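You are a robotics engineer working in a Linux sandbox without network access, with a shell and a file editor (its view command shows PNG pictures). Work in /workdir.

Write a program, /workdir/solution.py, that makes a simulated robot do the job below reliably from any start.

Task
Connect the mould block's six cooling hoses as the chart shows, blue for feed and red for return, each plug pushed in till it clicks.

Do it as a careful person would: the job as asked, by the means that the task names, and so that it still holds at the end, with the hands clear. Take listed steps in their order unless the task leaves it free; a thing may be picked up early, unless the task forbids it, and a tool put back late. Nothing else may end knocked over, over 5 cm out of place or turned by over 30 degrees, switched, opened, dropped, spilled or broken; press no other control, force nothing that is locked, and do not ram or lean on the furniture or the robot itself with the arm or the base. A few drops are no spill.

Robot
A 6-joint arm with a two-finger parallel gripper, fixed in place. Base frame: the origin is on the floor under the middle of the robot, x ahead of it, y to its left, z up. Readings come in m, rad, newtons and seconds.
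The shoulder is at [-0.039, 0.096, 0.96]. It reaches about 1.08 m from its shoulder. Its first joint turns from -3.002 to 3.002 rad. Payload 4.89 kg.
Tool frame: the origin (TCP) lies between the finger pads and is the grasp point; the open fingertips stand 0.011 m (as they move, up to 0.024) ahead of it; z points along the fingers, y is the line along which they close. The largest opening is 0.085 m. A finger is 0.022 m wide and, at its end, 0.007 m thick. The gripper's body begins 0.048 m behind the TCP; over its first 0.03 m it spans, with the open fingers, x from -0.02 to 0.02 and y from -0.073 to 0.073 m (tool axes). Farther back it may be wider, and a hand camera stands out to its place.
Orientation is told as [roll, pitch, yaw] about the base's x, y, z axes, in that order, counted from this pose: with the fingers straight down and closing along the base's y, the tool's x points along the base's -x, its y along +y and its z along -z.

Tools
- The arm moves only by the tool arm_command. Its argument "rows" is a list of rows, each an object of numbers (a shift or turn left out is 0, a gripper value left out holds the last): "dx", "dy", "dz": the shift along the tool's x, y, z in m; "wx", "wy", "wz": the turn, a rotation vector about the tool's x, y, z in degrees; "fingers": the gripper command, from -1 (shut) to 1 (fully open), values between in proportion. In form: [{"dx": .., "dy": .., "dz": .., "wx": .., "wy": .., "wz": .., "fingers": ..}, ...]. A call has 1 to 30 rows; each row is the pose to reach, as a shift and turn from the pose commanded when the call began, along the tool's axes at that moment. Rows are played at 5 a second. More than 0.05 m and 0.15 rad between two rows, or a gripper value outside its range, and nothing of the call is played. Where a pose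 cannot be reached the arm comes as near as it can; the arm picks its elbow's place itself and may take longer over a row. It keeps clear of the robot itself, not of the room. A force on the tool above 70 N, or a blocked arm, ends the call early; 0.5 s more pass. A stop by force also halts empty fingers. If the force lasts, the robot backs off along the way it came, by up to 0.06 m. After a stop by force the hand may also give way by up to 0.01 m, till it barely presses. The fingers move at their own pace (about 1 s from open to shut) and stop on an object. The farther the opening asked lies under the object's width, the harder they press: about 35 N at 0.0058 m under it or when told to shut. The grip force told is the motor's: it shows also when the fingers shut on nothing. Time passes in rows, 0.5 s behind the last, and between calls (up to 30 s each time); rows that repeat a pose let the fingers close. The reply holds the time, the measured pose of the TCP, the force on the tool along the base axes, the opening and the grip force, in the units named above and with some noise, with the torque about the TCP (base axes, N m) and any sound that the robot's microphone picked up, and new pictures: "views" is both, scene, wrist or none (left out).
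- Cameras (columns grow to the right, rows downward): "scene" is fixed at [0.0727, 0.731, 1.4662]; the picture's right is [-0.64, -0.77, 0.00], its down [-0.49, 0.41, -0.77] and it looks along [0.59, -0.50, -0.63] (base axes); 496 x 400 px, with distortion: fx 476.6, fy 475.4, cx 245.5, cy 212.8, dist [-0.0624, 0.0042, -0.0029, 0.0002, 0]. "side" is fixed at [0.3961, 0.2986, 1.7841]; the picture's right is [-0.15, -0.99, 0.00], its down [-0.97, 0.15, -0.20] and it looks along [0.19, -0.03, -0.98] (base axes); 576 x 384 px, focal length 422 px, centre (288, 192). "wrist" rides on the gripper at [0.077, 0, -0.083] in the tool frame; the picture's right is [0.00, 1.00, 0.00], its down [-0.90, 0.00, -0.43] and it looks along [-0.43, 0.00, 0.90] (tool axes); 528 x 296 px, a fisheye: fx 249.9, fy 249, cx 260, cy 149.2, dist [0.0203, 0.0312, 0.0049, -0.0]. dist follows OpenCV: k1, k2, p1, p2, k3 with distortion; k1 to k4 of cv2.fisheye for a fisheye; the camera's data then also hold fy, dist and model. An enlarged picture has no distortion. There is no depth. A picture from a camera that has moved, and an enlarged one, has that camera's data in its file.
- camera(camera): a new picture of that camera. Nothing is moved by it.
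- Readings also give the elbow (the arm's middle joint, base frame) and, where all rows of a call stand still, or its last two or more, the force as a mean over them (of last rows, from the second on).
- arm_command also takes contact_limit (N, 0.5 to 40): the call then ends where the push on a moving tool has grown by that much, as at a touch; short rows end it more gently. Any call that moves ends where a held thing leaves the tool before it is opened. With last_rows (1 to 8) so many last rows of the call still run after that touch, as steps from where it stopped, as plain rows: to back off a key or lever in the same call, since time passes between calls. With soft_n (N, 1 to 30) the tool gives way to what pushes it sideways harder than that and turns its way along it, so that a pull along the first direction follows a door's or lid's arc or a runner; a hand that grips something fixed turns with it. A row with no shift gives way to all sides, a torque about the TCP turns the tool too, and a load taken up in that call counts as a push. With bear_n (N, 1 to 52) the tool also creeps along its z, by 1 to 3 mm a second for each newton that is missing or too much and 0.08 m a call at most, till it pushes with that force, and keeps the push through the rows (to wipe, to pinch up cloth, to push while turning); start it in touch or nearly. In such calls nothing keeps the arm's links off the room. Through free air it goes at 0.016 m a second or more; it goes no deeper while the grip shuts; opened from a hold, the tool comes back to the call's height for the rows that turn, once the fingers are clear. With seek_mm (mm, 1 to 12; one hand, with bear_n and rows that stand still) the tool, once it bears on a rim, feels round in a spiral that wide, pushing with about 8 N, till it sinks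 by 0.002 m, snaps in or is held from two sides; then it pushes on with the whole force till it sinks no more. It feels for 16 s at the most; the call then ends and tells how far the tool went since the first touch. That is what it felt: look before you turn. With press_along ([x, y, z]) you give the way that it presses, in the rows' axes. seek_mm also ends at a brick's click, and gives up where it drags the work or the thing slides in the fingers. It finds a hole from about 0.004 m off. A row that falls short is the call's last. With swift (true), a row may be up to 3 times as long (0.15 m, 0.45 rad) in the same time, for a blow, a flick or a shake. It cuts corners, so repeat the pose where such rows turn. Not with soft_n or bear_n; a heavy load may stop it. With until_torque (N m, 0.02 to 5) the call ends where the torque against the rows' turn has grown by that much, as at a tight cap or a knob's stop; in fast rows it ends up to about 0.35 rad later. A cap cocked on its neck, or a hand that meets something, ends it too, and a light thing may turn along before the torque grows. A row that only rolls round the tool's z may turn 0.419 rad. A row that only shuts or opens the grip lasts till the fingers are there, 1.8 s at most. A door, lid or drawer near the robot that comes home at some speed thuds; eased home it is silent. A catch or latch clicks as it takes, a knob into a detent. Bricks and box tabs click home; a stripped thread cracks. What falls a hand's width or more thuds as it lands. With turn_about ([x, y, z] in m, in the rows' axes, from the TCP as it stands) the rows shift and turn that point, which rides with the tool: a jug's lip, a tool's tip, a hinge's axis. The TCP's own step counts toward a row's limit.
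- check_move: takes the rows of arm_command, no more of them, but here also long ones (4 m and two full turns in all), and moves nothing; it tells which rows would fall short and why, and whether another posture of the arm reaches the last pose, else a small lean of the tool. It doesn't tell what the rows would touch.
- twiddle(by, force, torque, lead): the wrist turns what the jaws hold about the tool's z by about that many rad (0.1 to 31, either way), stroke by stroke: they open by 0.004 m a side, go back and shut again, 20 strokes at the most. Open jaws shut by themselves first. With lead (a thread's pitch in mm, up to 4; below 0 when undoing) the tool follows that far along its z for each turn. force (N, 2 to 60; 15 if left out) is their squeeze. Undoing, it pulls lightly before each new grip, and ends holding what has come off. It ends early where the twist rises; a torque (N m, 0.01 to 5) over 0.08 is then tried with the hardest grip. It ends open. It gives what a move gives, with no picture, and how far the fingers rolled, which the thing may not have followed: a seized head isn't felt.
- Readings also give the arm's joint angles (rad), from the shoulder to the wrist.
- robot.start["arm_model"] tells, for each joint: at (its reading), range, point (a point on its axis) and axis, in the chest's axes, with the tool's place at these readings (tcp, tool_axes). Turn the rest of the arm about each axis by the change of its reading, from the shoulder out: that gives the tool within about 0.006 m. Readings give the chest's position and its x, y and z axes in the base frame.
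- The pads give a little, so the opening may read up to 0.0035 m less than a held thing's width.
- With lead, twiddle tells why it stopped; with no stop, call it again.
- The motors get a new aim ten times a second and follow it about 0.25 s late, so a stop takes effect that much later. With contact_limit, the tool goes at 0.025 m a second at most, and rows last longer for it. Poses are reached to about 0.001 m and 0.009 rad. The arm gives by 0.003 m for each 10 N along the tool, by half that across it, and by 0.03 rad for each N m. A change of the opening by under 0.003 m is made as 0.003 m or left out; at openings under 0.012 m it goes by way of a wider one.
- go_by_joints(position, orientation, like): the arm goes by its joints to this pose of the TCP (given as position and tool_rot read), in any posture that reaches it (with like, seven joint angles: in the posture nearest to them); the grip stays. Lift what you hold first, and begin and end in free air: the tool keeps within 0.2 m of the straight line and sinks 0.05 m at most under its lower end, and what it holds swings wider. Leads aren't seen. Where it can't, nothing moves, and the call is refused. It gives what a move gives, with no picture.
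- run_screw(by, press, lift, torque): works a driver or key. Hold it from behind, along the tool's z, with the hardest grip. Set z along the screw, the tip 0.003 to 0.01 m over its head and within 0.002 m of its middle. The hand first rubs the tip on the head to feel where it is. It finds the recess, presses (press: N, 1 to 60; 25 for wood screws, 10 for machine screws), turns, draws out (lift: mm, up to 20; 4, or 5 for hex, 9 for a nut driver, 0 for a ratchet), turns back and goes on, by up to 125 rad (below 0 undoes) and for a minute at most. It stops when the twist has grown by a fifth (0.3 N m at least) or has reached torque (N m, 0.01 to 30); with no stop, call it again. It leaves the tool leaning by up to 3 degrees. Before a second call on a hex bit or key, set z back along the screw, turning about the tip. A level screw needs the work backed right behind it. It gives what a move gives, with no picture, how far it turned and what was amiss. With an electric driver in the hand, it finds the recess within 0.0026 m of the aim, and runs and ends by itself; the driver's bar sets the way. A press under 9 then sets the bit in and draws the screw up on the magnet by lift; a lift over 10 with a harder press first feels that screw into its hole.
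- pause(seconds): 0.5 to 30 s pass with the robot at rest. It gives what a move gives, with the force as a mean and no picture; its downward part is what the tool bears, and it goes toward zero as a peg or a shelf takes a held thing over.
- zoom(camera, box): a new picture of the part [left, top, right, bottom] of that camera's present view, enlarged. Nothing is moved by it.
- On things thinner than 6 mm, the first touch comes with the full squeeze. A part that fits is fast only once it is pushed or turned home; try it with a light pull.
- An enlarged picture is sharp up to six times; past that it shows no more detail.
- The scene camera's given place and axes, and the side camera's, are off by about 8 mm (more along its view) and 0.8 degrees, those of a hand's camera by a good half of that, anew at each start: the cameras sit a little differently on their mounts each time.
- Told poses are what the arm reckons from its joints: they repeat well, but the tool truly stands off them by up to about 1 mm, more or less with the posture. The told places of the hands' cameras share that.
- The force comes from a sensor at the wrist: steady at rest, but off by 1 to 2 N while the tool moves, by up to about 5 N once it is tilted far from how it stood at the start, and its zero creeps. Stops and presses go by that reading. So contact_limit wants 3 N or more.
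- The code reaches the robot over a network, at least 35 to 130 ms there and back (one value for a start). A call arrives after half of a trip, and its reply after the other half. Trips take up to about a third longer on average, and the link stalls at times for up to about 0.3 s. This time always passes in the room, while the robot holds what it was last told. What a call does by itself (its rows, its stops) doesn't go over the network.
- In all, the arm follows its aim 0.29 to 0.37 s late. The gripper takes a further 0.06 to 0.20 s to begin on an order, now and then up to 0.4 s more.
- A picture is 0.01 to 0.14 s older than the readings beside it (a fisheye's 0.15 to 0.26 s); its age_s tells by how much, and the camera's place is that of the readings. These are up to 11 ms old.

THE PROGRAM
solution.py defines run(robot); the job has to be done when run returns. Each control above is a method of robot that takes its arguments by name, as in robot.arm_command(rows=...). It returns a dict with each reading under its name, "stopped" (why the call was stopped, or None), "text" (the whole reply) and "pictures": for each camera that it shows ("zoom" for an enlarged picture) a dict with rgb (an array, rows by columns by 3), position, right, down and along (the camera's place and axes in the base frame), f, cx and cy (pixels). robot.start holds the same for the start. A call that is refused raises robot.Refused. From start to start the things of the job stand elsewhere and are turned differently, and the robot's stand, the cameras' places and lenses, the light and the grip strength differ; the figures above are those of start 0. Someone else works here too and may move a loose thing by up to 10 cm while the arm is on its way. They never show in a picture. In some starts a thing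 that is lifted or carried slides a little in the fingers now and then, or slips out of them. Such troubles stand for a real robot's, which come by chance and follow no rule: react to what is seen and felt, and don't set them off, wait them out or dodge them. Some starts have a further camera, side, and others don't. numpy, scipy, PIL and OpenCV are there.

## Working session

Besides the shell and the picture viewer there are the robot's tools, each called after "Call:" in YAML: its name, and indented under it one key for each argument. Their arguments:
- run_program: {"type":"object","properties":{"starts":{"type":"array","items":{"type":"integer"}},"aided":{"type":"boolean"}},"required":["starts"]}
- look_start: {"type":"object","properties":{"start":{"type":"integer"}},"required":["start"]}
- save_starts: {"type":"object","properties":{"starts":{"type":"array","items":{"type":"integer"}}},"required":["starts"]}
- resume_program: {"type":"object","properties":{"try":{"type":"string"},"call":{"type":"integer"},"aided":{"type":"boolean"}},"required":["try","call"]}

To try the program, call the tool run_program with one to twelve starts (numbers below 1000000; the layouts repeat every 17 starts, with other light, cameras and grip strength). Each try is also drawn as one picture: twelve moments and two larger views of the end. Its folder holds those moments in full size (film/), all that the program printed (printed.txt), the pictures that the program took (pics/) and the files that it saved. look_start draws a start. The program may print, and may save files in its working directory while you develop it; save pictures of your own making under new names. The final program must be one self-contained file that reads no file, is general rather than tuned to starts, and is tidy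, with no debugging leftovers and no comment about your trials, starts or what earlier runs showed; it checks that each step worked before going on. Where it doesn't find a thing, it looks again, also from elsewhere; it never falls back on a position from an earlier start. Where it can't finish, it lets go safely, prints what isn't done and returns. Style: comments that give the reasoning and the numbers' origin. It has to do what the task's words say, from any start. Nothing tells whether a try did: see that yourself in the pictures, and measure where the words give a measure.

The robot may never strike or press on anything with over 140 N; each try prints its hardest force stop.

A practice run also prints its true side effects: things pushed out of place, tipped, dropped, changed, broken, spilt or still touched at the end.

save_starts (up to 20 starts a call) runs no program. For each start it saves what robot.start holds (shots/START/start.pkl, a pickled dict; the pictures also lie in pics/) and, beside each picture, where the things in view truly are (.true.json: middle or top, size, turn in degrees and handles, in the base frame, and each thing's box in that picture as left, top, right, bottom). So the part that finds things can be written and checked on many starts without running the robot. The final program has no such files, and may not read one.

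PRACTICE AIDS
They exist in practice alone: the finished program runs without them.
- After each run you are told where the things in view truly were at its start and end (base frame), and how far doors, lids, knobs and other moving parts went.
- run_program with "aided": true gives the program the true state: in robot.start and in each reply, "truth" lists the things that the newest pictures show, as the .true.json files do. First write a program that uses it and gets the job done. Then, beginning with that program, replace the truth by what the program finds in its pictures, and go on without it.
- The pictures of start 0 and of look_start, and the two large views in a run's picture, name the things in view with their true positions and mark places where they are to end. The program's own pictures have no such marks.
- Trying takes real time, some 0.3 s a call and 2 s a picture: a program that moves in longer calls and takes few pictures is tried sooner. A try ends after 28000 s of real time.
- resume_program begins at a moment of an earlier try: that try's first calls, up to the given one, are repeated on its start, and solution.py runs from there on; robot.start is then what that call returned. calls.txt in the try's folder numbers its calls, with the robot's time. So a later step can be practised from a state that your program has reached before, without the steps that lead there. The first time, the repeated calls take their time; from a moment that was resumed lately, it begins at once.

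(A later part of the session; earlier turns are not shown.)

```bash
cd /workdir && ls && ls src dev && wc -l src/* && cat src/a_head.py src/b_arm.py
```

```text
dev
pics
runs
shots
solution.py
src
start0
view
dev:
_main.py
ba0.py
base0.py
build.py
e1.py
e2.py
e3.py
e4.py
e5.py
e6.py
e7.py
grid.py
lib.py
m1.py
m2.py
m3.py
patch.py
plan.py
rec.py
resume.py
show.py
src_013
sum.py
t_chart.py
t_coarse.py
t_crop.py
t_held0.py
t_lay.py
t_looks.py
t_over.py
t_plan.py
t_plugs.py
t_prof.py

src:
a_head.py
b_arm.py
c_rig.py
d_hoses.py
e_hand.py
f_fitter.py
g_job.py
  169 src/a_head.py
  129 src/b_arm.py
  249 src/c_rig.py
  303 src/d_hoses.py
  270 src/e_hand.py
  208 src/f_fitter.py
  179 src/g_job.py
 1507 total
import itertools
import math
from collections import Counter, namedtuple

import cv2
import numpy as np
from scipy import ndimage
from scipy.optimize import least_squares, linear_sum_assignment
from scipy.spatial import cKDTree
from scipy.spatial.distance import cdist
from scipy.spatial.transform import Rotation

# Sizes of the parts (m), measured by triangulation with the hand camera.
PITCH = 0.045                    # between neighbouring sockets of one part
SOCKET_HEIGHT = 0.048            # socket axis over the bench
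BORE = 0.009                     # the dark mouth of a socket
PART_HEIGHT = 0.090              # block and manifolds alike
PARTS = {                        # sockets from left to right, colour, half width, depth
    "feed": ("123", "blue", 0.068, 0.045),
    "block": ("ABCDEF", "grey", 0.135, 0.090),
    "return": ("456", "red", 0.068, 0.045),
}
ROW_SPAN = 0.43                  # from the middle of one manifold to that of the other
BENCH_GUESS = 0.74               # an ordinary bench; only the first looks are aimed by it

# A plug, along its axis from the middle of its coloured sleeve (+ toward the brass nose).
SLEEVE_R, SLEEVE_HALF = 0.0084, 0.013
NOSE_R, NOSE_TIP, TIP_R = 0.004, 0.029, 0.0023
FERRULE_R, FERRULE_END = 0.0051, -0.023
HOSE_R, HOSE_LENGTH = 0.0035, 0.332

UP = np.array([0.0, 0.0, 1.0])

Link = namedtuple("Link", "colour left right")   # one hose of the chart and its two sockets


class Failed(Exception):
    """The job can't be carried on."""


def unit(v):
    v = np.asarray(v, float)
    return v / (np.linalg.norm(v, axis=-1, keepdims=True) + 1e-12)


def level(heading):
    return np.array([math.cos(heading), math.sin(heading), 0.0])


def left_of(direction):
    return unit(np.cross(UP, direction))


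def heading_of(direction):
    return math.atan2(direction[1], direction[0])


def wrap(angle):
    return (angle + math.pi) % (2 * math.pi) - math.pi


def disc(radius):
    size = 2 * max(1, int(round(radius))) + 1
    return cv2.getStructuringElement(cv2.MORPH_ELLIPSE, (size, size))


def sample(image, uv, outside=0.0):
    """Bilinear look-up of an image at an array of (column, row) points."""
    grid = np.asarray(uv, np.float32).reshape(-1, uv.shape[-2] if uv.ndim > 1 else 1, 2)
    values = cv2.remap(image, grid, None, cv2.INTER_LINEAR, borderValue=(outside,) * 3)
    return values.reshape(uv.shape[:-1] + image.shape[2:])


def climb(score, start, spread, rounds=8, count=160):
    """Maximise score (rows of parameters to values) by drawing round the best trials so far."""
    random = np.random.default_rng(0)
    mean, shape = np.asarray(start, float), np.diag(np.square(spread))
    for _ in range(rounds):
        trials = np.vstack([mean, random.multivariate_normal(mean, shape, count, method="eigh")])
        best = trials[np.argsort(-score(trials))[:count // 8]]
        shape = 0.25 * shape + 0.75 * (best - mean).T @ (best - mean) / len(best)
        mean = best.mean(0)
    return mean


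# ---------------------------------------------------------------- pictures

class View:
    """A picture with its camera. trim (shift, rotation vector) corrects the camera's mount."""

    def __init__(self, picture, trim=np.zeros(6)):
        self.picture = picture
        self.rgb = np.asarray(picture["rgb"])
        u, _, vt = np.linalg.svd(np.array([picture[k] for k in ("right", "down", "along")], float))
        self.axes = Rotation.from_rotvec(trim[3:]).as_matrix() @ u @ vt
        self.origin = np.asarray(picture["position"], float) - trim[:3] @ self.axes
        self.f = float(picture["f"])
        self.focal = np.array([self.f, picture.get("fy", self.f)], float)
        self.centre = np.array([picture["cx"], picture["cy"]], float)
        self.model = picture.get("model") if picture.get("dist") is not None else None
        self.size = np.array(self.rgb.shape[1::-1])
        self.clear = np.ones(self.rgb.shape[:2], np.float32)     # 0 where the fingers are in the way
        self._tints = {}
        self._contrast = None

    def project(self, points):
        q = (np.asarray(points) - self.origin) @ self.axes.T
        xy = q[..., :2] / np.maximum(q[..., 2:], 1e-4)
        if self.model:
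            k = self.picture["dist"]
            r = np.linalg.norm(xy, axis=-1, keepdims=True) + 1e-9
            if self.model == "fisheye":
                t = np.arctan(r)
                xy = xy / r * t * (1 + k[0] * t**2 + k[1] * t**4 + k[2] * t**6 + k[3] * t**8)
            else:                            # the tangential terms are under a pixel
                xy = xy * (1 + k[0] * r**2 + k[1] * r**4 + k[4] * r**6)
        return xy * self.focal + self.centre

    def rays(self, uv):
        uv = np.asarray(uv, float)
        if self.model:
            lens = np.array([[self.focal[0], 0, self.centre[0]], [0, self.focal[1], self.centre[1]], [0, 0, 1]])
            undo = cv2.fisheye.undistortPoints if self.model == "fisheye" else cv2.undistortPoints
            xy = undo(uv.reshape(-1, 1, 2), lens, np.asarray(self.picture["dist"], float)).reshape(uv.shape)
        else:
            xy = (uv - self.centre) / self.focal
        return unit(np.concatenate([xy, np.ones_like(xy[..., :1])], -1) @ self.axes)

    def on_plane(self, uv, point, normal=UP):
        d = self.rays(uv)
        return self.origin + d * ((point - self.origin) @ normal / (d @ normal))[..., None]

    def on_level(self, uv, z):
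        return self.on_plane(uv, z * UP)

    def pixels_per_metre(self, points):
        return self.f / ((np.asarray(points) - self.origin) @ self.axes[2])

    def shows(self, uv, margin=0):
        return np.all((uv >= margin) & (uv <= self.size - 1 - margin), axis=-1) & (sample(self.clear, uv) > 0.5)

    def flat(self, image, middle, right, down, size, step):
        """An image of this view laid onto a rectangle in space, step metres to the pixel."""
        across, along = (np.arange(-length / 2, length / 2, step) for length in size)
        return sample(image, self.project(middle + across[None, :, None] * right + along[:, None, None] * down))

    def contrast(self):
        """The picture for finding edges: hue counts in full, brightness (shading, shadows) by less."""
        if self._contrast is None:
            r, g, b = np.moveaxis(cv2.GaussianBlur(self.rgb.astype(np.float32), (0, 0), 0.8), 2, 0)
            self._contrast = np.dstack([r - g, b - g, 0.15 * (r + g + b)]) / np.float32(np.percentile(self.rgb, 75))
        return self._contrast

    def tint(self, colour):
        """How much each pixel has of a colour, 0 to 1, from ratios so that shade doesn't count."""
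        if colour not in self._tints:
            rgb = cv2.GaussianBlur(self.rgb.astype(np.float32), (0, 0), 0.7)
            r, g, b = np.moveaxis(rgb / (rgb.sum(2, keepdims=True) + 24), 2, 0)
            if colour == "blue":             # hose 0.25, bench -0.05, black fingers 0
                t = (b - g - 0.02) / 0.18
            elif colour == "red":            # hose 0.45, bench -0.1; brass has much more green than blue
                t = (r - g - 1.2 * np.maximum(g - b - 0.04, 0) - 0.02) / 0.32
            elif colour == "brass":          # red and green both well over blue
                t = (np.minimum(g - b, 0.7 * (r - b)) - 0.03) / 0.10
            else:                            # metal: brass that mirrors the hand or a face is merely dark
                dark = (0.6 - rgb[..., 1] / np.percentile(rgb[..., 1], 75)) / 0.25
                t = np.maximum(self.tint("brass"), np.minimum(dark, 0.75) - 1.5 * (self.tint("blue") + self.tint("red")))
            self._tints[colour] = np.clip(t, 0, 1).astype(np.float32)
        return self._tints[colour]


# ---------------------------------------------------------------- the arm

FINGERS_DOWN = np.diag([-1.0, 1.0, -1.0])
CAMERA_AT = np.array([0.077, 0.0, -0.083])       # in the tool frame, as told
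CAMERA_ALONG = unit([-0.43, 0.0, 0.90])
WIDEST = 0.085

# Parts of the hand camera's picture to enlarge, as shares of its width and height.
WIDE_BOX = (0.21, 0.0, 0.78, 0.50)               # 75 degrees across, mostly clear of the fingers
FACE_BOX = (0.25, 0.0, 0.74, 0.68)               # 65 degrees across
NEAR_BOX = (0.32, 0.20, 0.66, 0.80)              # a plug just under the fingers
HELD_BOX = (0.37, 0.47, 0.616, 0.91)            # a held plug and the socket ahead of it


def hand(heading, lean=0.0, roll=0.0):
    """Tool axes: camera on the robot's side, finger tips leaning forward by lean."""
    return Rotation.from_euler("ZYX", [heading, -lean, roll]).as_matrix() @ FINGERS_DOWN


def tip_reach(opening):
    """How far the tips stand ahead of the TCP: the told 11 mm open and 24 mm shut, on the linkage's arc."""
    return 0.024 - 0.013 * (opening / WIDEST) ** 2.2


def mask_fingers(view, pose, opening):
    half, tip = opening / 2, tip_reach(opening)
    for side in (-1, 1):
        corners = [(x, side * (half + out), tip - up) for x in (-0.011, 0.011)
                   for out, up in ((0.001, 0), (0.011, 0), (0.001, 0.04), (0.024, 0.045))]
        cv2.fillConvexPoly(view.clear, cv2.convexHull(np.int32(view.project(pose[0] + corners @ pose[1].T))), 0)
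    return view


class Arm:
    """Moves in base coordinates. A pose is (TCP position, tool axes as columns)."""

    def __init__(self, robot):
        self.robot = robot
        self.reading = robot.start
        self.aim = self.pose                 # rows count from the commanded pose, so keep it
        self.trim = np.zeros(6)
        self.jaws_middle = 0.0               # where along the tool's y the camera sees it
        self.sounds = ""
        self.frame = np.array(robot.start["pictures"]["wrist"]["rgb"].shape[1::-1])
        # The arm's lengths, from its model: three parallel joints between a turning base and an offset wrist.
        model = robot.start["arm_model"]
        point, axis, tcp = (np.array(model[k], float) for k in ("point", "axis", "tcp"))
        wrist = point[6] + axis[6] * ((point[5] - point[6]) @ axis[6])
        self.base = np.array(robot.start["chest position"]) + point[0]
        self.span = sum(np.linalg.norm(np.cross(point[j] - point[i], axis[1])) for i, j in ((1, 3), (3, 4)))
        self.offset = (wrist - point[0]) @ axis[1]
        self.knuckle = np.linalg.norm(np.cross(wrist - point[4], axis[1]))
        self.hand_length = np.linalg.norm(tcp - wrist)

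    @property
    def pose(self):
        axes = Rotation.from_euler("xyz", self.reading["tool_rot"]).as_matrix() @ FINGERS_DOWN
        return np.array(self.reading["position"], float), axes

    @property
    def force(self):
        return np.array(self.reading.get("mean force") or self.reading["ft_force"], float)

    @property
    def width(self):
        return self.reading["width"]

    def spare(self, pose):
        """How much further upper arm and forearm could stretch at this pose (m); below 0 it is out of reach."""
        wrist = pose[0] - self.hand_length * pose[1][:, 2] - self.base
        radius = max(np.linalg.norm(wrist[:2]), self.offset + 1e-3)
        across = left_of(level(heading_of(wrist) - math.asin(self.offset / radius)))
        return self.span - np.linalg.norm(wrist - self.offset * across + self.knuckle * unit(np.cross(across, pose[1][:, 2])))

    def rows(self, poses):
        place, axes = self.aim
        keys = ("dx", "dy", "dz", "wx", "wy", "wz")
        return [dict(zip(keys, map(float, np.r_[axes.T @ (p - place), Rotation.from_matrix(axes.T @ a).as_rotvec(True)])))
                for p, a in poses]

    def go(self, *poses, opening=None, stride=0.045, hold=0, **options):
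        """Go in straight lines through the poses. True unless the move was cut short."""
        path, (place, axes) = [], self.aim
        for goal, goal_axes in poses:
            turn = Rotation.from_matrix(axes.T @ goal_axes).as_rotvec()
            # A row may be 0.05 m and 0.15 rad long; slow moves turn slowly too.
            steps = max(1, math.ceil(max(np.linalg.norm(goal - place) / stride,
                                         np.linalg.norm(turn) / min(0.13, 6 * stride))))
            path += [(place + (goal - place) * k / steps, axes @ Rotation.from_rotvec(turn * k / steps).as_matrix())
                     for k in range(1, steps + 1)]
            place, axes = goal, goal_axes
        path += [(place, axes)] * (hold if path else max(hold, 1))
        self.sounds = ""
        while path:
            part, path = path[:30], path[30:]
            rows = self.rows(part)
            if opening is not None:
                rows = [dict(row, fingers=float(np.clip(2 * opening / WIDEST - 1, -1, 1))) for row in rows]
            self.reading = self.robot.arm_command(rows=rows, **options)
            self.sounds += "".join(line for line in self.reading["text"].splitlines() if line.startswith("heard"))
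            self.aim = part[-1]
            # Unloaded, the arm ends within 1 mm of its aim; a larger gap means the aim isn't what is kept here.
            astray = np.linalg.norm(self.pose[0] - self.aim[0]) > 0.0025 and np.linalg.norm(self.force) < 4
            if self.reading["stopped"] or astray or "bear_n" in options:
                self.aim = self.pose
            if self.reading["stopped"]:
                return False
        return True

    def shifted(self, shift):
        return self.aim[0] + shift, self.aim[1]

    def picture(self, box):
        """An enlarged picture from the hand camera. End the move before it with hold rows: pictures lag."""
        box = [int(round(v)) for v in np.array(box) * np.tile(self.frame, 2)]
        view = View(self.robot.zoom(camera="wrist", box=box)["pictures"]["zoom"], self.trim)
        return mask_fingers(view, self.pose, self.width)

    def look(self, target, distance, box, heading, lean, roll=0.0, spin=0.0):
        """Picture target from a distance, leaning more than asked where the arm is too short."""
        for more in np.arange(0, 0.8, 0.05):
            axes = hand(heading, lean + more, roll) @ Rotation.from_rotvec(spin * CAMERA_ALONG).as_matrix()
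            pose = target - axes @ (distance * CAMERA_ALONG + CAMERA_AT), axes
            if self.spare(pose) > 0.01:
                break
        self.go(pose, hold=3, opening=WIDEST)
        return self.picture(box)
```

```bash
cd /workdir && cat src/e_hand.py
```

```text
# ---------------------------------------------------------------- where to take hold

LEAN = 0.26                      # fingers leaning forward on a plug keep the hand's body off the faces
GRIP_ALONG = -0.004              # a little behind the sleeve's middle, so that the sleeve is home before they touch
TIP_GAP = 0.001                  # left under the finger tips
BITE = 0.0055                    # how far the tips reach past a plug's axis where the bench allows
MOST_TURN = 2.2                  # of the hand to either side; over this bench the last joint ends at about 2.4
SQUEEZE = -0.002                 # the least room at which a hold is still tried

# room is the hand's least clearance; cost counts the want of it, and other drawbacks, in metres too.
Hold = namedtuple("Hold", "cost room pose opening")


def hand_on(axis, lean):
    return hand(heading_of(axis), lean + math.asin(axis[2]))


def backed(pose, distance):
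    return pose[0] - distance * pose[1][:, 2], pose[1]


def hand_boxes(opening):
    """The hand as boxes (low and high corners, tool frame), measured in the scene camera's pictures."""
    half, tip = opening / 2, tip_reach(opening)
    steps = [(0.011, 0.011, half + 0.008, 0.0), (0.011, 0.011, half + 0.013, 0.01),                  # fingers
             (0.014, 0.014, half + 0.024, 0.037), (0.018, 0.018, half + 0.034, 0.047),               # knuckles
             (0.02, 0.02, 0.07, 0.072), (0.057, 0.045, 0.045, 0.1), (0.0, 0.108, 0.02, 0.095)]       # palm, body, camera
    return np.array([[(-front, -side, -0.3), (back, side, tip - up)] for front, back, side, up in steps])


def hand_room(rig, pose, opening, balls=np.zeros((0, 4))):
    """The least distance from the hand, and the space between its fingers, to the rig and to these balls."""
    boxes = hand_boxes(opening)
    inside = ((balls[:, :3] - pose[0]) @ pose[1])[:, None]
    out = np.maximum(boxes[:, 0] - inside, inside - boxes[:, 1])
    gaps = (np.linalg.norm(np.maximum(out, 0), axis=-1) + np.minimum(out.max(-1), 0)).min(1) - balls[:, 3]
    shares = np.array([(i, j, 1) for i in (0, 0.5, 1) for j in (0, 0.25, 0.5, 0.75, 1)])
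    soles = boxes[:, None, 0] + shares * (boxes[:, 1] - boxes[:, 0])[:, None]
    return min(gaps.min(initial=1.0), rig.gap(pose[0] + soles @ pose[1].T).min())


def obstacles(rig, plugs):
    """Plugs and hoses as balls, each less what it gives way by: loose plugs roll aside, hoses in the air bend."""
    balls = [np.zeros((0, 4))]
    for plug in plugs:
        balls.append(plug.balls() - [0, 0, 0, 0 if plug.socket else 0.002])
        give = np.clip(0.2 * (plug.hose[:, 2] - rig.bench - 0.015), 0, 0.005)
        balls.append(np.c_[plug.hose, HOSE_R - give])
    return np.vstack(balls)


def without(balls, course):
    """The balls near a stretch of hose or plug, but not those of that stretch itself."""
    apart = cdist(balls[:, :3], course).min(1)
    return balls[(apart > 0.003) & (apart < 0.15)]


# Ways to come down on a round thing: (slack of the opening, shift aside, roll). Where one side is tight,
# that side's finger goes close by the thing and the knuckle over it is tipped away.
WAYS = [(0.012, 0, 0), (0.007, 0, 0)] + [(0.007, side * 0.0015, side * roll) for side in (1, -1) for roll in (0, 0.09, 0.18)]


def hold_at(arm, rig, point, axis, radius, lean, balls, ways=WAYS):
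    """The best of these ways to take a round thing there."""
    holds = []
    for slack, aside, roll in ways:
        opening, axes = 2 * radius + slack, Rotation.from_rotvec(roll * axis).as_matrix() @ hand_on(axis, lean)
        place = point - axes @ [0, arm.jaws_middle + aside, tip_reach(2 * radius) - BITE]
        lowest = place[2] + axes[2, 2] * tip_reach(2 * radius) - abs(axes[2, :2]) @ [0.011, opening / 2 + 0.007]
        raised = max(0.0, rig.bench + TIP_GAP - lowest)
        pose = place + raised * UP, axes
        room = min(hand_room(rig, pose, opening, balls), arm.spare(pose), arm.spare(backed(pose, 0.055)),
                   0.1 * (MOST_TURN - abs(heading_of(axis))), 0.1 * (0.9 - math.acos(-axes[2, 2])))
        cost = max(0.004 - room, 0) + 0.05 * (0.012 - slack) + 0.3 * abs(aside) + 0.006 * abs(roll) + 2 * max(raised - 0.003, 0)
        holds.append(Hold(cost, room, pose, opening))
    return min(holds, key=lambda hold: hold.cost)


def sleeve_hold(arm, rig, plugs, plug, socket):
    """The best way to take a plug by its sleeve, at a lean with which the arm then reaches the socket."""
    balls = without(obstacles(rig, plugs), np.vstack([plug.at(np.arange(-0.024, 0.03, 0.002)), plug.hose[:5]]))
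    holds = []
    for lean in (LEAN, 0.12, 0.4):
        axes = hand_on(rig.inward[socket], lean)
        short = max(0.012 - arm.spare((rig.sockets[socket] - axes[:, 2] * 0.018, axes)), 0)
        for along in GRIP_ALONG + np.array([0, -0.004, -0.008, 0.003, 0.009, 0.014])[:3 if plug.socket else None]:
            hold = hold_at(arm, rig, plug.at(along), plug.axis, SLEEVE_R, lean, balls, WAYS[:2] if plug.socket else WAYS)
            # Held ahead of its middle, a plug needs a second grip to go home.
            awkward = 0.15 * abs(along - GRIP_ALONG) + 0.003 * (along > 0) + 0.005 * abs(lean - LEAN) + 0.3 * short
            holds.append(hold._replace(cost=hold.cost + awkward))
    return min(holds, key=lambda hold: hold.cost)


def hose_hold(arm, rig, plugs, plug, longest, avoid):
    """The best hold on a plug's hose within so much of it, and that piece of hose (told like a plug)."""
    balls, holds = obstacles(rig, plugs), []
    for k in range(6, min(round(longest / STEP), len(plug.hose) - 6)):
        axis = unit(plug.hose[k - 4] - plug.hose[k + 4])
        # A traced height is good to 3 mm, so reach that much deeper where the hose is off the bench.
        point = np.r_[plug.hose[k, :2], max(plug.hose[k, 2] - 0.003, rig.bench + HOSE_R)]
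        piece = Plug(plug.colour, point, axis if axis @ rig.ahead > 0 else -axis)
        hold = hold_at(arm, rig, point, piece.axis, HOSE_R, piece.dip + 0.05, without(balls, plug.hose[k - 5:k + 6]), WAYS[:1])
        bent = np.linalg.norm(plug.hose[k - 3] + plug.hose[k + 3] - 2 * plug.hose[k])
        holds.append((max(0.008 - hold.room, 0) + 0.4 * bent + 0.01 * k * STEP + 0.005 * abs(piece.dip) + avoid(point), hold, piece))
    return min(holds, key=lambda entry: entry[0])[1:]


def room_at(arm, rig, centre, axis, balls):
    """The room for the ordinary hold, if a plug lay there."""
    return hold_at(arm, rig, centre + GRIP_ALONG * axis, axis, SLEEVE_R, LEAN, balls, WAYS[1:2]).room


# ---------------------------------------------------------------- where things will come to lie

def seated(rig, name):
    plug = Plug("", rig.sockets[name] - SLEEVE_HALF * rig.inward[name], rig.inward[name])
    plug.socket, plug.hose = name, plug.at(np.arange(FERRULE_END, -0.08, -STEP))
    return plug


def arch(rig, link):
    """The two plugs of a hose as it will lie when connected: half an ellipse that sags by 18 mm."""
    left, right = seated(rig, link.left), seated(rig, link.right)
    span, turn = right.hose[0] - left.hose[0], np.linspace(0, math.pi, 70)[:, None]
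    bulge = 0.45 * math.sqrt(max(HOSE_LENGTH**2 - span @ span, 0)) * rig.ahead + 0.018 * UP
    left.join(right, left.hose[0] + span * (1 - np.cos(turn)) / 2 - bulge * np.sin(turn))
    return [left, right]


def landing(arm, rig, plugs, name, side):
    """How far to one side (1: left) of a socket the hose's free plug had best come to lie, and the room there.

    The hose springs back to its U, so the plug slides up to the face, turning outward the further it is
    set aside. Friction keeps it up to 0.11 m away.
    """
    balls = obstacles(rig, plugs + [seated(rig, name)])
    spreads = np.arange(0.03, 0.121, 0.005)
    foot = rig.sockets[name] + (SLEEVE_R - SOCKET_HEIGHT) * UP
    rooms = [room_at(arm, rig, foot + side * spread * rig.left - (0.032 + 0.8 * max(spread - 0.085, 0)) * rig.ahead,
                     level(rig.heading + side * 8 * (spread - 0.048)), balls) for spread in spreads]
    likely = np.convolve(np.minimum(rooms, 0.015), [0.15, 0.2, 0.3, 0.2, 0.15], "valid")       # it lands 10 mm off or so
    best = (likely - 0.02 * abs(spreads[2:-2] - 0.08)).argmax()
    return side * spreads[2 + best], likely[best]


def bends_left(plug):
    """Whether the hose, seen from behind the plug, comes round on its left."""
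    steps = np.diff(plug.hose, axis=0)
    return np.cross(steps[:-1], steps[1:])[:, 2].sum() < 0


def riders(plug, plugs):
    """For each place where a loose hose lies across this one: how much hose is left beyond it, and that hose's plug."""
    def heights(hose):                       # a hose is stiff, so one that lies on another is raised for 50 mm around
        return ndimage.gaussian_filter1d(hose[:, 2], 4)

    found = []
    for other in plugs:
        twice = other.mate in plugs[:plugs.index(other)]
        if other not in (plug, plug.mate) and not (twice or other.socket or other.mate and other.mate.socket):
            apart = cdist(plug.hose[:, :2], other.hose[:, :2])
            labels, count = ndimage.label(apart < STEP, np.ones((3, 3)))
            for mine, theirs in ndimage.minimum_position(apart, labels, range(1, count + 1)):
                if heights(other.hose)[theirs] > heights(plug.hose)[mine]:
                    found.append((HOSE_LENGTH - mine * STEP, other))
    return found


def outlook(arm, rig, hoses, links):
    """The least want of room in store for these loose hoses, if one is taken after each of the links is made."""
    if not hoses or len(links) < 2:
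        return 0.0
    wants = []
    for count in range(1, min(len(hoses), len(links) - 1) + 1):
        balls = obstacles(rig, [plug for link in links[:count] for plug in arch(rig, link)])
        wants.append([min(np.clip(0.008 - room_at(arm, rig, plug.centre, plug.axis, balls), 0, 0.012) for plug in hose)
                      for hose in hoses])
    return np.array(wants)[linear_sum_assignment(wants)].sum()


def on_bench(rig, points):
    """Whether these points are within the part of the bench that the hoses are laid out on."""
    out, along = (rig.middle - points) @ rig.ahead, (points - rig.middle) @ rig.left
    return bool(np.all((out < 0.29) & (abs(along) < 0.33) & (rig.gap(points) > 0.008)))


def free_place(arm, rig, others, plug, piece):
    """Where to set down a held piece of a hose, so that this plug of it lies free."""
    if plug.mate and plug.mate.socket:
        # The U of a hose that is in at one end stays open at a right angle, once its free leg lies on the bench.
        side, origin, body = 1 if bends_left(plug.mate) else -1, rig.sockets[plug.mate.socket], plug.hose[:24]
        spots = [(side * aside, out, side * turn) for aside, out, turn in
                 ((0.175, 0.16, 1.35), (0.15, 0.19, 1.57), (0.125, 0.215, 1.75), (0.1, 0.235, 1.9))]
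    else:
        origin, body = rig.middle, plug.hose
        spots = itertools.product(np.arange(-0.3, 0.31, 0.03), np.arange(0.1, 0.27, 0.025), np.linspace(-1.5, 1.5, 5))
    balls, places = obstacles(rig, others), []
    nearest = cKDTree(balls[:, :2])
    for aside, out, heading in spots:
        turn = wrap(rig.heading + heading - plug.heading)
        spin, centre = Rotation.from_rotvec(turn * UP).as_matrix(), origin + aside * rig.left - out * rig.ahead
        laid = centre + (np.vstack([piece.centre, plug.at(NOSE_TIP), body]) - plug.centre) @ spin.T
        laid[:, 2], centre[2] = rig.bench + (SLEEVE_R if piece is plug else HOSE_R), rig.bench + SLEEVE_R
        room = room_at(arm, rig, centre, level(rig.heading + heading), balls)
        crowded = (nearest.query(laid[:, :2])[0] < 0.02).mean()
        cost = (max(0.015 - room, 0) + 0.03 * crowded + 0.015 * np.linalg.norm(centre - plug.centre)
                + (not on_bench(rig, laid)) + (abs(piece.heading + turn) > MOST_TURN))
        places.append((cost, Plug(plug.colour, laid[0], level(piece.heading + turn))))
    note('place', *[(round(c * 1000, 1), (p.centre - piece.centre) * 1000, round(p.heading - piece.heading, 2)) for c, p in sorted(places, key=lambda e: e[0])[:1]])  #D
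    return min(places, key=lambda entry: entry[0])[1]


# ---------------------------------------------------------------- a plug in the fingers

class Grip:
    """How a plug sits in the fingers: its middle and axis in the tool frame."""

    def __init__(self, plug, pose):
        self.colour = plug.colour
        self.centre, self.axis = (plug.centre - pose[0]) @ pose[1], plug.axis @ pose[1]

    @property
    def lean(self):
        return math.atan2(self.axis[2], -self.axis[0])

    def plug(self, pose):
        return Plug(self.colour, pose[0] + pose[1] @ self.centre, pose[1] @ self.axis)

    def pose(self, centre, axis):
        """The hand's pose that puts the plug there."""
        axes = hand_on(axis, self.lean)
        return centre - axes @ self.centre, axes

    def measured(self, view, pose):
        """The grip as the picture shows it, or None if no plug is seen there. The pads keep it centred and square."""
        def poses(x):
            axes = np.stack([-np.cos(x[:, 3]), x[:, 4], np.sin(x[:, 3])], -1)
            return pose[0] + x[:, :3] @ pose[1].T, unit(axes) @ pose[1].T

        def score(x, pixels):
            colours = colour_match([view], self.colour, *poses(x), nose=0) if pixels > 2 else 0
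            return edge_match([view], *poses(x), pixels, HELD_OUTLINE) + 0.3 * colours

        fits = []
        for spread in (0.7, 1.5, 3.0):       # the wider searches find a plug that has slid
            x = np.array([self.centre[0], 0, self.centre[2], self.lean, 0])
            for pixels, scale in ((5, spread), (2.5, 0.4), (1.5, 0.2)):
                steps = np.array([0.002, 0.0007, 0.002, 0.06, 0.01]) * [scale, min(scale, 1), scale, scale, min(scale, 1)]
                x = climb(lambda x: score(x, pixels), x, steps, rounds=10, count=320)
            fits.append((score(x[None], 1.5)[0], x))
        match, x = max(fits, key=lambda fit: fit[0])
        centres, axes = poses(x[None])
        note('held', x, round(match, 2), np.round([f[0] for f in fits], 2))  #D
        return Grip(Plug(self.colour, centres[0], axes[0]), pose) if match > 0.3 else None


def seen_mouth(rig, view, name):
    """A socket's mouth as a close picture shows it: where a circle of its bore is darker within than without."""
    across = np.array([left_of(rig.inward[name]), UP])
    turns = np.linspace(0, 2 * math.pi, 48, endpoint=False)
    circle = np.c_[np.cos(turns), np.sin(turns)] @ across
    light = np.log(cv2.GaussianBlur(view.rgb.min(2).astype(np.float32), (0, 0), 0.8) + 8)
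    shifts = np.mgrid[-0.005:0.005:0.00015, -0.005:0.005:0.00015].reshape(2, -1).T @ across
    inner, outer = (sample(light, view.project(rig.sockets[name] + shifts[:, None] + (BORE / 2 + k * 0.0003) * circle))
                    for k in (-1, 1))
    match = np.clip(outer - inner, -1, 1).mean(1)
    note('mouth', name, shifts[match.argmax()] * 1000, round(match.max(), 2))  #D
    return rig.sockets[name] + shifts[match.argmax()] if match.max() > 0.3 else None
```

```bash
cd /workdir && cat src/f_fitter.py src/g_job.py
```

```text
# ---------------------------------------------------------------- handling

STAND_OFF = 0.02                 # nose to face for the last picture, in which the mouth still shows over the nose
DEPTH = NOSE_TIP - SLEEVE_HALF   # of the nose in a socket, when the sleeve meets the face
TILT = 0.4                       # a plug held nose up by this has its hose hanging under it, and more in reach
HANG = 0.345                     # that hose is 0.275 long, so from this height it passes over the others
HANGS_ASIDE = 0.062              # lowered, its other plug comes to lie this far to the side
OVER = 0.10                      # a plug this high passes over those that are in
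SNAG = 12                        # N; a hose weighs under 1 N, and 11 N draw a plug out of its socket
HARDEST_PUSH = 33                # N; the catch takes about 21 N, 3 mm before home


class Mishap(Exception):
    """A step didn't work: look again, and go on from what is seen."""


class Fitter:
    """Takes, carries and inserts plugs."""

    def __init__(self, arm, rig):
        self.arm, self.rig = arm, rig
        self.grip = None
        self.origin, self.height = None, OVER                    # where the held thing lay, and how high it is carried
        self.grips = 0                       # how often the hand has gone down among the hoses

    def move(self, *poses, **options):
        if not self.arm.go(*poses, **options):
            raise Mishap(self.arm.reading["stopped"])

    def hover(self, hold):
        """Bring the open fingers over a hold, coming down along their own line."""
        self.grips += 1
        self.move(backed(hold.pose, 0.15), backed(hold.pose, 0.09), opening=hold.opening)
        self.move(backed(hold.pose, 0.055), contact_limit=6, hold=3)

    def close_on(self, hold, thing, width):
        """Feel down to the hold, or to the bench under it, and shut the fingers on a thing of this width."""
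        arm = self.arm
        self.move(backed(hold.pose, 0.055), opening=hold.opening, contact_limit=6)
        on_the_bench = hold.pose[0][2] + tip_reach(hold.opening) * hold.pose[1][2, 2] < self.rig.bench + 0.009
        for _ in range(2):                   # a hose that the knuckles brush gives way to a second push
            arm.go(backed(hold.pose, -0.0035 if on_the_bench else -0.001), contact_limit=6, stride=0.004)
            early = (hold.pose[0] - arm.pose[0]) @ hold.pose[1][:, 2]
            note('descent', bool(arm.reading["stopped"]), round(early * 1000, 1), arm.force)  #D
            if early < 0.002:
                break
        else:
            raise Mishap("something is in the fingers' way")
        self.move(backed((arm.pose[0], arm.aim[1]), TIP_GAP), hold=1)
        self.move(opening=0, hold=3)
        if abs(arm.width - width) > 0.002:
            raise Mishap("the fingers didn't shut on it")
        self.grip, self.origin, self.height = Grip(thing, arm.pose), thing, OVER

    def take(self, views, plugs, plug, socket):
        """Take a plug by its sleeve, after a close look that shows it is still there."""
        arm, rig = self.arm, self.rig
        self.hover(sleeve_hold(arm, rig, plugs, plug, socket))
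        close = arm.picture(NEAR_BOX)
        seen = plug if plug.socket else fit_plug(views + [close] * 2, plug, rig.bench, 0.001)
        match = sample(close.tint(plug.colour), on_plug(close, seen.centre[None], seen.axis[None], SLEEVE_SPOTS)).mean()
        note('refit', (seen.centre - plug.centre) * 1000, round(seen.heading - plug.heading, 3), round(seen.dip, 2), round(match, 2))  #D
        if match < 0.6:
            raise Mishap("the plug isn't where it was seen")
        plug.centre, plug.axis = seen.centre, seen.axis
        hold = sleeve_hold(arm, rig, plugs, plug, socket)
        note('hold', round(hold.cost * 1000, 1), round(hold.room * 1000, 1), round(hold.opening, 4), Grip(plug, hold.pose).centre, round(Grip(plug, hold.pose).lean, 2), 'roll', round(hold.pose[1][2, 1], 2))  #D
        self.close_on(hold, plug, 2 * SLEEVE_R)

    def take_hose(self, hold, piece):
        self.hover(hold)
        self.close_on(hold, piece, 2 * HOSE_R)

    def aloft(self, point, height, heading, tilt=0.0):
        """The pose with the held thing at this height over a point, drawn toward the robot as far as the arm needs."""
        centre, axis = np.r_[point[:2], self.rig.bench + height], axis_of(heading, -tilt)
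        while self.arm.spare(self.grip.pose(centre, axis)) < 0.008:
            centre = centre - 0.005 * level(heading_of(centre - self.arm.base))
        return self.grip.pose(centre, axis)

    def lift(self, height, tilt=0.0):
        held, self.height = self.grip.plug(self.arm.aim), height
        self.move(backed(self.arm.aim, 0.045), self.aloft(held.centre, height, held.heading, tilt), stride=0.005, contact_limit=SNAG)

    def before(self, name):
        return self.rig.sockets[name] - (STAND_OFF + NOSE_TIP) * self.rig.inward[name]

    def carry_hose(self, name, spread, ridden):
        """Carry a whole hose to a socket, setting its other plug down spread metres to the left on the way.

        That plug is lowered close to the face, inside the arches: set down outside, it would slide in under them.
        """
        inward, heading = self.rig.inward[name], heading_of(self.rig.inward[name])
        spot = self.rig.sockets[name] - 0.03 * inward + (spread - math.copysign(HANGS_ASIDE, spread)) * self.rig.left
        self.lift(HANG, TILT)
        if ridden:                           # a hose that is hooked on has to slip off before this one moves on
            self.move(self.arm.shifted(-0.03 * inward + 0.11 * UP), stride=0.015, hold=5)
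        self.move(self.aloft(spot, HANG, heading, TILT), stride=0.025, hold=7)       # let it swing out
        self.move(self.aloft(spot, 0.21, heading, TILT), self.aloft(spot, 0.14, heading, TILT / 2),
                  self.aloft(self.before(name), OVER, heading), stride=0.015)

    def carry_end(self, name):
        """Carry the free end of a hose whose other plug is in."""
        self.lift(OVER)
        self.move(self.aloft(self.before(name), OVER, heading_of(self.rig.inward[name])), stride=0.005, contact_limit=SNAG)

    def set_down(self, place, height):
        """Carry the held thing to a place at this height and lower it till it rests."""
        self.lift(height)
        self.move(self.aloft(place.centre, height, place.heading), stride=0.005 if height < HANG else 0.025, hold=3,
                  **({"contact_limit": SNAG} if height < HANG else {}))
        self.arm.go(self.grip.pose(place.centre + 0.002 * UP, place.axis), stride=0.005, contact_limit=6)
        self.let_go()

    def measure_grip(self):
        """Plugs may slide in the fingers, so see how this one sits now."""
        view = self.arm.picture(HELD_BOX)
        grip = self.grip.measured(view, self.arm.pose)
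        if grip is None:
            raise Mishap("the plug isn't seen in the fingers")
        self.grip, self.arm.jaws_middle = grip, grip.centre[1]
        return view

    def at_depth(self, name, mouth, depth):
        inward = self.rig.inward[name]
        return self.grip.pose(mouth + (depth - NOSE_TIP) * inward, inward)

    def insert(self, name):
        """Line the nose up with the mouth, both seen in one picture so that the camera's errors cancel, and go in."""
        arm, rig, inward = self.arm, self.rig, self.rig.inward[name]
        for _ in range(3):
            self.move(self.grip.pose(self.before(name), inward), stride=0.005, hold=3, contact_limit=SNAG)
            mouth = seen_mouth(rig, self.measure_grip(), name)
            if mouth is None:
                mouth = rig.sockets[name]
            pose = self.at_depth(name, mouth, 0.009)
            if hand_room(rig, pose, arm.width) < 0 or arm.spare(pose) < 0.005:
                raise Mishap("the plug sits too askew in the fingers")
            self.move(self.at_depth(name, mouth, -0.012), self.at_depth(name, mouth, -0.005), stride=0.006, hold=2)
            free = arm.force
            # The first 4 mm go in without force; against the face they would take 10 N and more.
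            self.move(self.at_depth(name, mouth, 0.0045), stride=0.003, hold=2)
            note('entry', arm.force - free)  #D
            if (free - arm.force) @ inward < 7:
                return self.push_home(name, mouth, free)
        raise Mishap("the plug doesn't go in")

    def push_home(self, name, mouth, free):
        """Push in small steps till the catch is heard. True if the plug is home."""
        arm, inward = self.arm, self.rig.inward[name]
        reach = DEPTH + hand_room(self.rig, self.at_depth(name, mouth, DEPTH), arm.width)
        if reach < DEPTH - 0.0005:           # the fingers would meet the face first: leave the rest to a second grip
            self.move(self.at_depth(name, mouth, reach), stride=0.003, hold=2)
            clicked = False
        else:
            for depth in np.arange(DEPTH + 0.003, DEPTH + 0.02, 0.0025):     # the arm gives by 8 mm at the catch
                self.move(self.at_depth(name, mouth, depth), stride=0.003, hold=2)
                note('push', round(depth, 4), arm.force - free, round(1000 * (self.grip.plug(arm.pose).at(NOSE_TIP) - mouth) @ inward, 1), arm.sounds)  #D
                clicked = "snap" in arm.sounds or "click" in arm.sounds
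                if clicked or (free - arm.force) @ inward > HARDEST_PUSH - 5:
                    break
        self.move((arm.pose[0] + 0.0005 * inward, arm.aim[1]), stride=0.004, hold=0 if clicked else 3)
        if not clicked:
            self.measure_grip()
            clicked = (self.grip.plug(arm.pose).at(NOSE_TIP) - mouth) @ inward > DEPTH - 0.001
        self.let_go()
        return clicked

    def push_again(self, name):
        """Push a plug that was taken in its socket; it may have sagged there, so level it first."""
        self.move(hold=2)
        free = self.arm.force
        self.measure_grip()
        plug, inward = self.grip.plug(self.arm.pose), self.rig.inward[name]
        depth = (plug.at(NOSE_TIP) - self.rig.sockets[name]) @ inward
        mouth = plug.at(NOSE_TIP - depth)
        self.move(self.at_depth(name, mouth, depth), stride=0.003)
        return self.push_home(name, mouth, free)

    def draw_out(self, name):
        self.move(self.arm.shifted(-(DEPTH + STAND_OFF) * self.rig.inward[name]), stride=0.004, contact_limit=30)
        self.origin = Plug("", self.before(name) + (SLEEVE_R - SOCKET_HEIGHT) * UP, self.rig.inward[name])

    def let_go(self):
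        """Open, and back the hand out along its own line. If a hose hooks on it, give slack, turn, and try again."""
        arm, self.grip = self.arm, None
        if arm.width < 0.02:
            arm.go(opening=max(arm.width + 0.008, 0.016), hold=3)
        for turn, limit in ((0.4, 8), (-0.8, 8), (0.8, 15), (-0.4, 15), (0.0, 35)):
            if arm.go(backed(arm.aim, max(0.0, self.rig.bench + 0.17 - arm.aim[0][2])), stride=0.005, contact_limit=limit):
                return
            slack = arm.aim[0] + 0.02 * unit(arm.force), Rotation.from_rotvec(turn * UP).as_matrix() @ arm.aim[1]
            arm.go(slack, stride=0.005, contact_limit=limit)
        raise Failed("a hose is caught on the hand")

    def recover(self):
        """After a mishap: leave a plug that is in a socket there, lay anything else back, and lift the hand clear."""
        arm = self.arm
        if self.grip and arm.width > HOSE_R and self.rig.gap(self.grip.plug(arm.pose).at(NOSE_TIP)) > -0.006:
            held = self.grip.plug(arm.aim)
            away = np.linalg.norm((held.centre - self.origin.centre)[:2]) > 0.04
            if self.rig.gap(held.at(NOSE_TIP)) < 0.01:
                arm.go(arm.shifted(-STAND_OFF * held.axis), stride=0.005, contact_limit=SNAG)
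            way = [self.aloft(point.centre, self.height, point.heading) for point in (self.grip.plug(arm.aim), self.origin)] * away
            arm.go(*way, self.grip.pose(self.origin.centre + 0.002 * UP, self.origin.axis), stride=0.005, contact_limit=8)
        self.let_go()


# ---------------------------------------------------------------- the job

STATIONS = [((-0.15, 0.25), (0.25, 0.0), (-0.05, -0.22)),        # (lean, roll) of three views from above
            ((0.15, 0.3), (-0.2, 0.0), (0.2, -0.3)),
            ((0.35, 0.12), (-0.1, 0.1), (0.05, -0.35))]
FLUSH = 0.0013                   # a sleeve is seen to 0.7 mm; one that the catch hasn't taken stands 3 mm proud


class Job:
    """Looks, takes the one step that the picture calls for, and looks again, till the chart is met."""

    def __init__(self, arm, rig, links):
        self.arm, self.rig, self.fitter = arm, rig, Fitter(arm, rig)
        # Wide spans first: the narrow hoses can then be laid over them, with room left for their free plugs.
        self.links = sorted(links, key=lambda link: -round(math.dist(rig.sockets[link.left], rig.sockets[link.right]), 2))
        self.views, self.plugs = [], []
        self.clicked = []                    # the sockets whose plugs went home, in that order
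        self.pushes = Counter()
        self.balked = []                     # places at which a hold has failed
        self.doubts = 0                      # looks in a row that didn't show what the next step needs

    def look(self, colour):
        """Look down on the hoses of one colour; in doubt from other sides, and then over more of the bench."""
        rig = self.rig
        middle = np.mean([rig.sockets[name] for link in self.links if link.colour == colour for name in link[1:]], 0)
        target = middle - 0.03 * rig.ahead - SOCKET_HEIGHT * UP
        targets = [target] + [target + 0.22 * (-1) ** self.doubts * rig.left - 0.04 * rig.ahead] * (self.doubts > 1)
        self.views = [self.arm.look(target, 0.39, WIDE_BOX, rig.heading, lean, roll)
                      for target in targets for lean, roll in STATIONS[self.doubts % 3]]
        believed = [(plug.centre, plug.mate.centre) for plug in self.plugs if plug.mate and not (plug.socket and plug.mate.socket)]
        believed += [[rig.sockets[name] - SLEEVE_HALF * rig.inward[name] for name in link[1:]] for link in self.links]
        self.plugs = find_hoses(rig, self.views, believed)
        keep(self.views, self.plugs)  #D

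    def avoid(self, place):
        return 0.01 * sum(np.linalg.norm(place - other) < 0.012 for other in self.balked)

    def take(self, plug, name):
        """Take the plug if there is room to; else lay it where there is, for the next look. True if it is held."""
        if not plug.socket and sleeve_hold(self.arm, self.rig, self.plugs, plug, name).room - self.avoid(plug.centre) < SQUEEZE:
            self.move_aside(plug)
            return False
        self.balked.append(plug.centre)
        self.fitter.take(self.views, self.plugs, plug, name)
        self.balked.pop()
        return True

    def move_aside(self, plug):
        """Lay a plug where it can be taken: out of its socket by its sleeve, from anywhere else by its hose."""
        note('ASIDE', plug.socket, plug.centre)  #D
        tethered = plug.mate and plug.mate.socket
        if plug.socket:
            self.take(plug, plug.socket)
            self.pushes[plug.socket] = 0
            self.record(plug.socket, False)
            self.fitter.draw_out(plug.socket)
            piece = plug
        else:
            hold, piece = hose_hold(self.arm, self.rig, self.plugs, plug, HOSE_LENGTH * (0.42 if tethered else 1), self.avoid)
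            note('hose hold', round(hold.room * 1000, 1), round(np.linalg.norm(piece.centre - plug.centre), 3), piece.centre, round(piece.dip, 2))  #D
            self.balked.append(piece.centre)
            self.fitter.take_hose(hold, piece)
        others = [other for other in self.plugs if other not in (plug, plug.mate)]
        coming = [end for link in self.links if not tethered for end in arch(self.rig, link)]
        self.fitter.set_down(free_place(self.arm, self.rig, others + coming + [seated(self.rig, self.links[0].left)], plug, piece),
                             OVER + 0.02 if tethered else HANG)

    def record(self, name, home):
        note('HOME', name, home)  #D
        self.clicked = [other for other in self.clicked if other != name] + [name] * bool(home)

    def first_end(self, link, loose):
        """Choose the hose and the end to begin with, such that the hose keeps the U it has, and plug that in."""
        arm, rig, options = self.arm, self.rig, []
        links = [link] + [other for other in self.links if other.colour == link.colour and other != link
                          and other.left not in self.clicked and other.right not in self.clicked]
        for plug in loose:
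            name, side = (link.right, 1) if bends_left(plug) else (link.left, -1)
            others = [other for other in self.plugs if other not in (plug, plug.mate)]
            spread, room = landing(arm, rig, others, name, side)
            hold = sleeve_hold(arm, rig, self.plugs, plug, name)
            later = [[other, other.mate or other] for k, other in enumerate(loose) if other in others and other.mate not in loose[:k]]
            # A hose that lies across this one has to slide off its far end, so the less way it has to go the better.
            ridden = max((0.004 + 0.05 * left for left, _ in riders(plug, self.plugs)), default=0)
            cost = (hold.cost + 0.006 * (hold.room < SQUEEZE) + np.clip(0.006 - room, 0, 0.01) + self.avoid(plug.centre)
                    + ridden + 0.7 * outlook(arm, rig, later, links) + 0.005 * (plug.mate is None) + 0.03 * max(0.7 - plug.score, 0))
            options.append((cost, plug, name, spread, ridden))
            note('  option', name, plug.centre, 'cost', round(cost * 1000, 1), 'room', round(hold.room * 1000, 1), 'landing', round(spread, 3), round(room * 1000, 1), 'ridden', round(ridden * 1000, 1), 'outlook', round(1000 * outlook(arm, rig, later, links), 1))  #D
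        _, plug, name, spread, ridden = min(options, key=lambda option: option[0])
        note('FIRST', name, plug.centre, round(spread, 3))  #D
        if self.take(plug, name):
            self.fitter.carry_hose(name, spread, ridden)
            self.record(name, self.fitter.insert(name))

    def second_end(self, plug, name):
        note('SECOND', name, 'lies', (plug.centre - self.rig.sockets[plug.mate.socket]) @ np.array([self.rig.ahead, self.rig.left, UP]).T, round(plug.heading - self.rig.heading, 2), round(plug.dip, 2), round(plug.score, 2))  #D
        if self.take(plug, name):
            self.fitter.carry_end(name)
            self.record(name, self.fitter.insert(name))

    def push_in(self, plug):
        note('PUSH', plug.socket, round(plug.proud * 1000, 1))  #D
        self.pushes[plug.socket] += 1
        self.take(plug, plug.socket)
        self.record(plug.socket, self.fitter.push_again(plug.socket))

    def next_step(self, link):
        """What the last look calls for on this hose: "done", "doubt", or a step to take and its arguments."""
        filled = {plug.socket: plug for plug in self.plugs if plug.socket}
        ends = [filled[name] for name in link[1:] if name in filled]
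        for plug in ends:
            if plug.socket not in self.clicked or plug.proud > FLUSH:
                if self.pushes[plug.socket] < 3:
                    return self.push_in, plug
                if plug.socket not in self.clicked:
                    return self.move_aside, plug
        if any(name in self.clicked and name not in filled for name in link[1:]) and self.doubts < 1:
            return "doubt"
        if len(ends) == 2:
            if ends[0].mate is ends[1] or (self.doubts > 1 and not (ends[0].mate and ends[1].mate)):
                return "done"
            return "doubt" if self.doubts < 3 else (self.move_aside, max(ends, key=lambda plug: self.clicked.index(plug.socket)))
        if ends:
            mate = ends[0].mate
            if mate and not mate.socket and (mate.score > 0.4 or self.doubts):
                return self.second_end, mate, link.right if ends[0].socket == link.left else link.left
            return "doubt" if self.doubts < 5 else (self.move_aside, ends[0])
        loose = [plug for plug in self.plugs if plug.colour == link.colour and not plug.socket
                 and (not plug.mate.socket if plug.mate else self.doubts and plug.score > 0.6)]
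        return (self.first_end, link, loose) if loose else "doubt"

    def connect(self, colour, tries):
        """Work on the hoses of one colour till a look shows them all right. Gives those that aren't."""
        self.doubts = 0
        while True:
            self.look(colour)
            steps = {link: self.next_step(link) for link in self.links if link.colour == colour}
            undone = [link for link, step in steps.items() if step != "done"]
            link = next((link for link in undone if tries[link] < 10), None)
            if link is None:
                return undone
            tries[link] += 1
            if steps[link] == "doubt":
                note('DOUBT', link)  #D
                self.doubts += 1
                continue
            self.doubts = 0
            try:
                steps[link][0](*steps[link][1:])
            except Mishap as mishap:
                note('MISHAP', mishap)  #D
                self.fitter.recover()

    def finish(self):
        """Work on one colour can disturb the other, so the last look at each comes after all handling."""
        tries, undone, quiet = Counter(), {}, 0
        for colour in itertools.cycle(("red", "blue")):
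            grips = self.fitter.grips
            undone[colour] = self.connect(colour, tries)
            quiet = quiet + 1 if grips == self.fitter.grips else 1
            if quiet == 2:
                return undone["blue"] + undone["red"]


def run(robot):
    arm = Arm(robot)
    try:
        rig, views = survey(arm)
        keep_rig(rig, arm)  #D
        undone = Job(arm, rig, read_chart(arm, rig, views)).finish()
    except Failed as reason:
        print(f"No hose was connected: {reason}.")
        return
    for link in undone:
        print(f"Not done: the {link.colour} hose from {link.left} to {link.right}.")
    if not undone:
        print("All six hoses are connected as the chart shows.")
```

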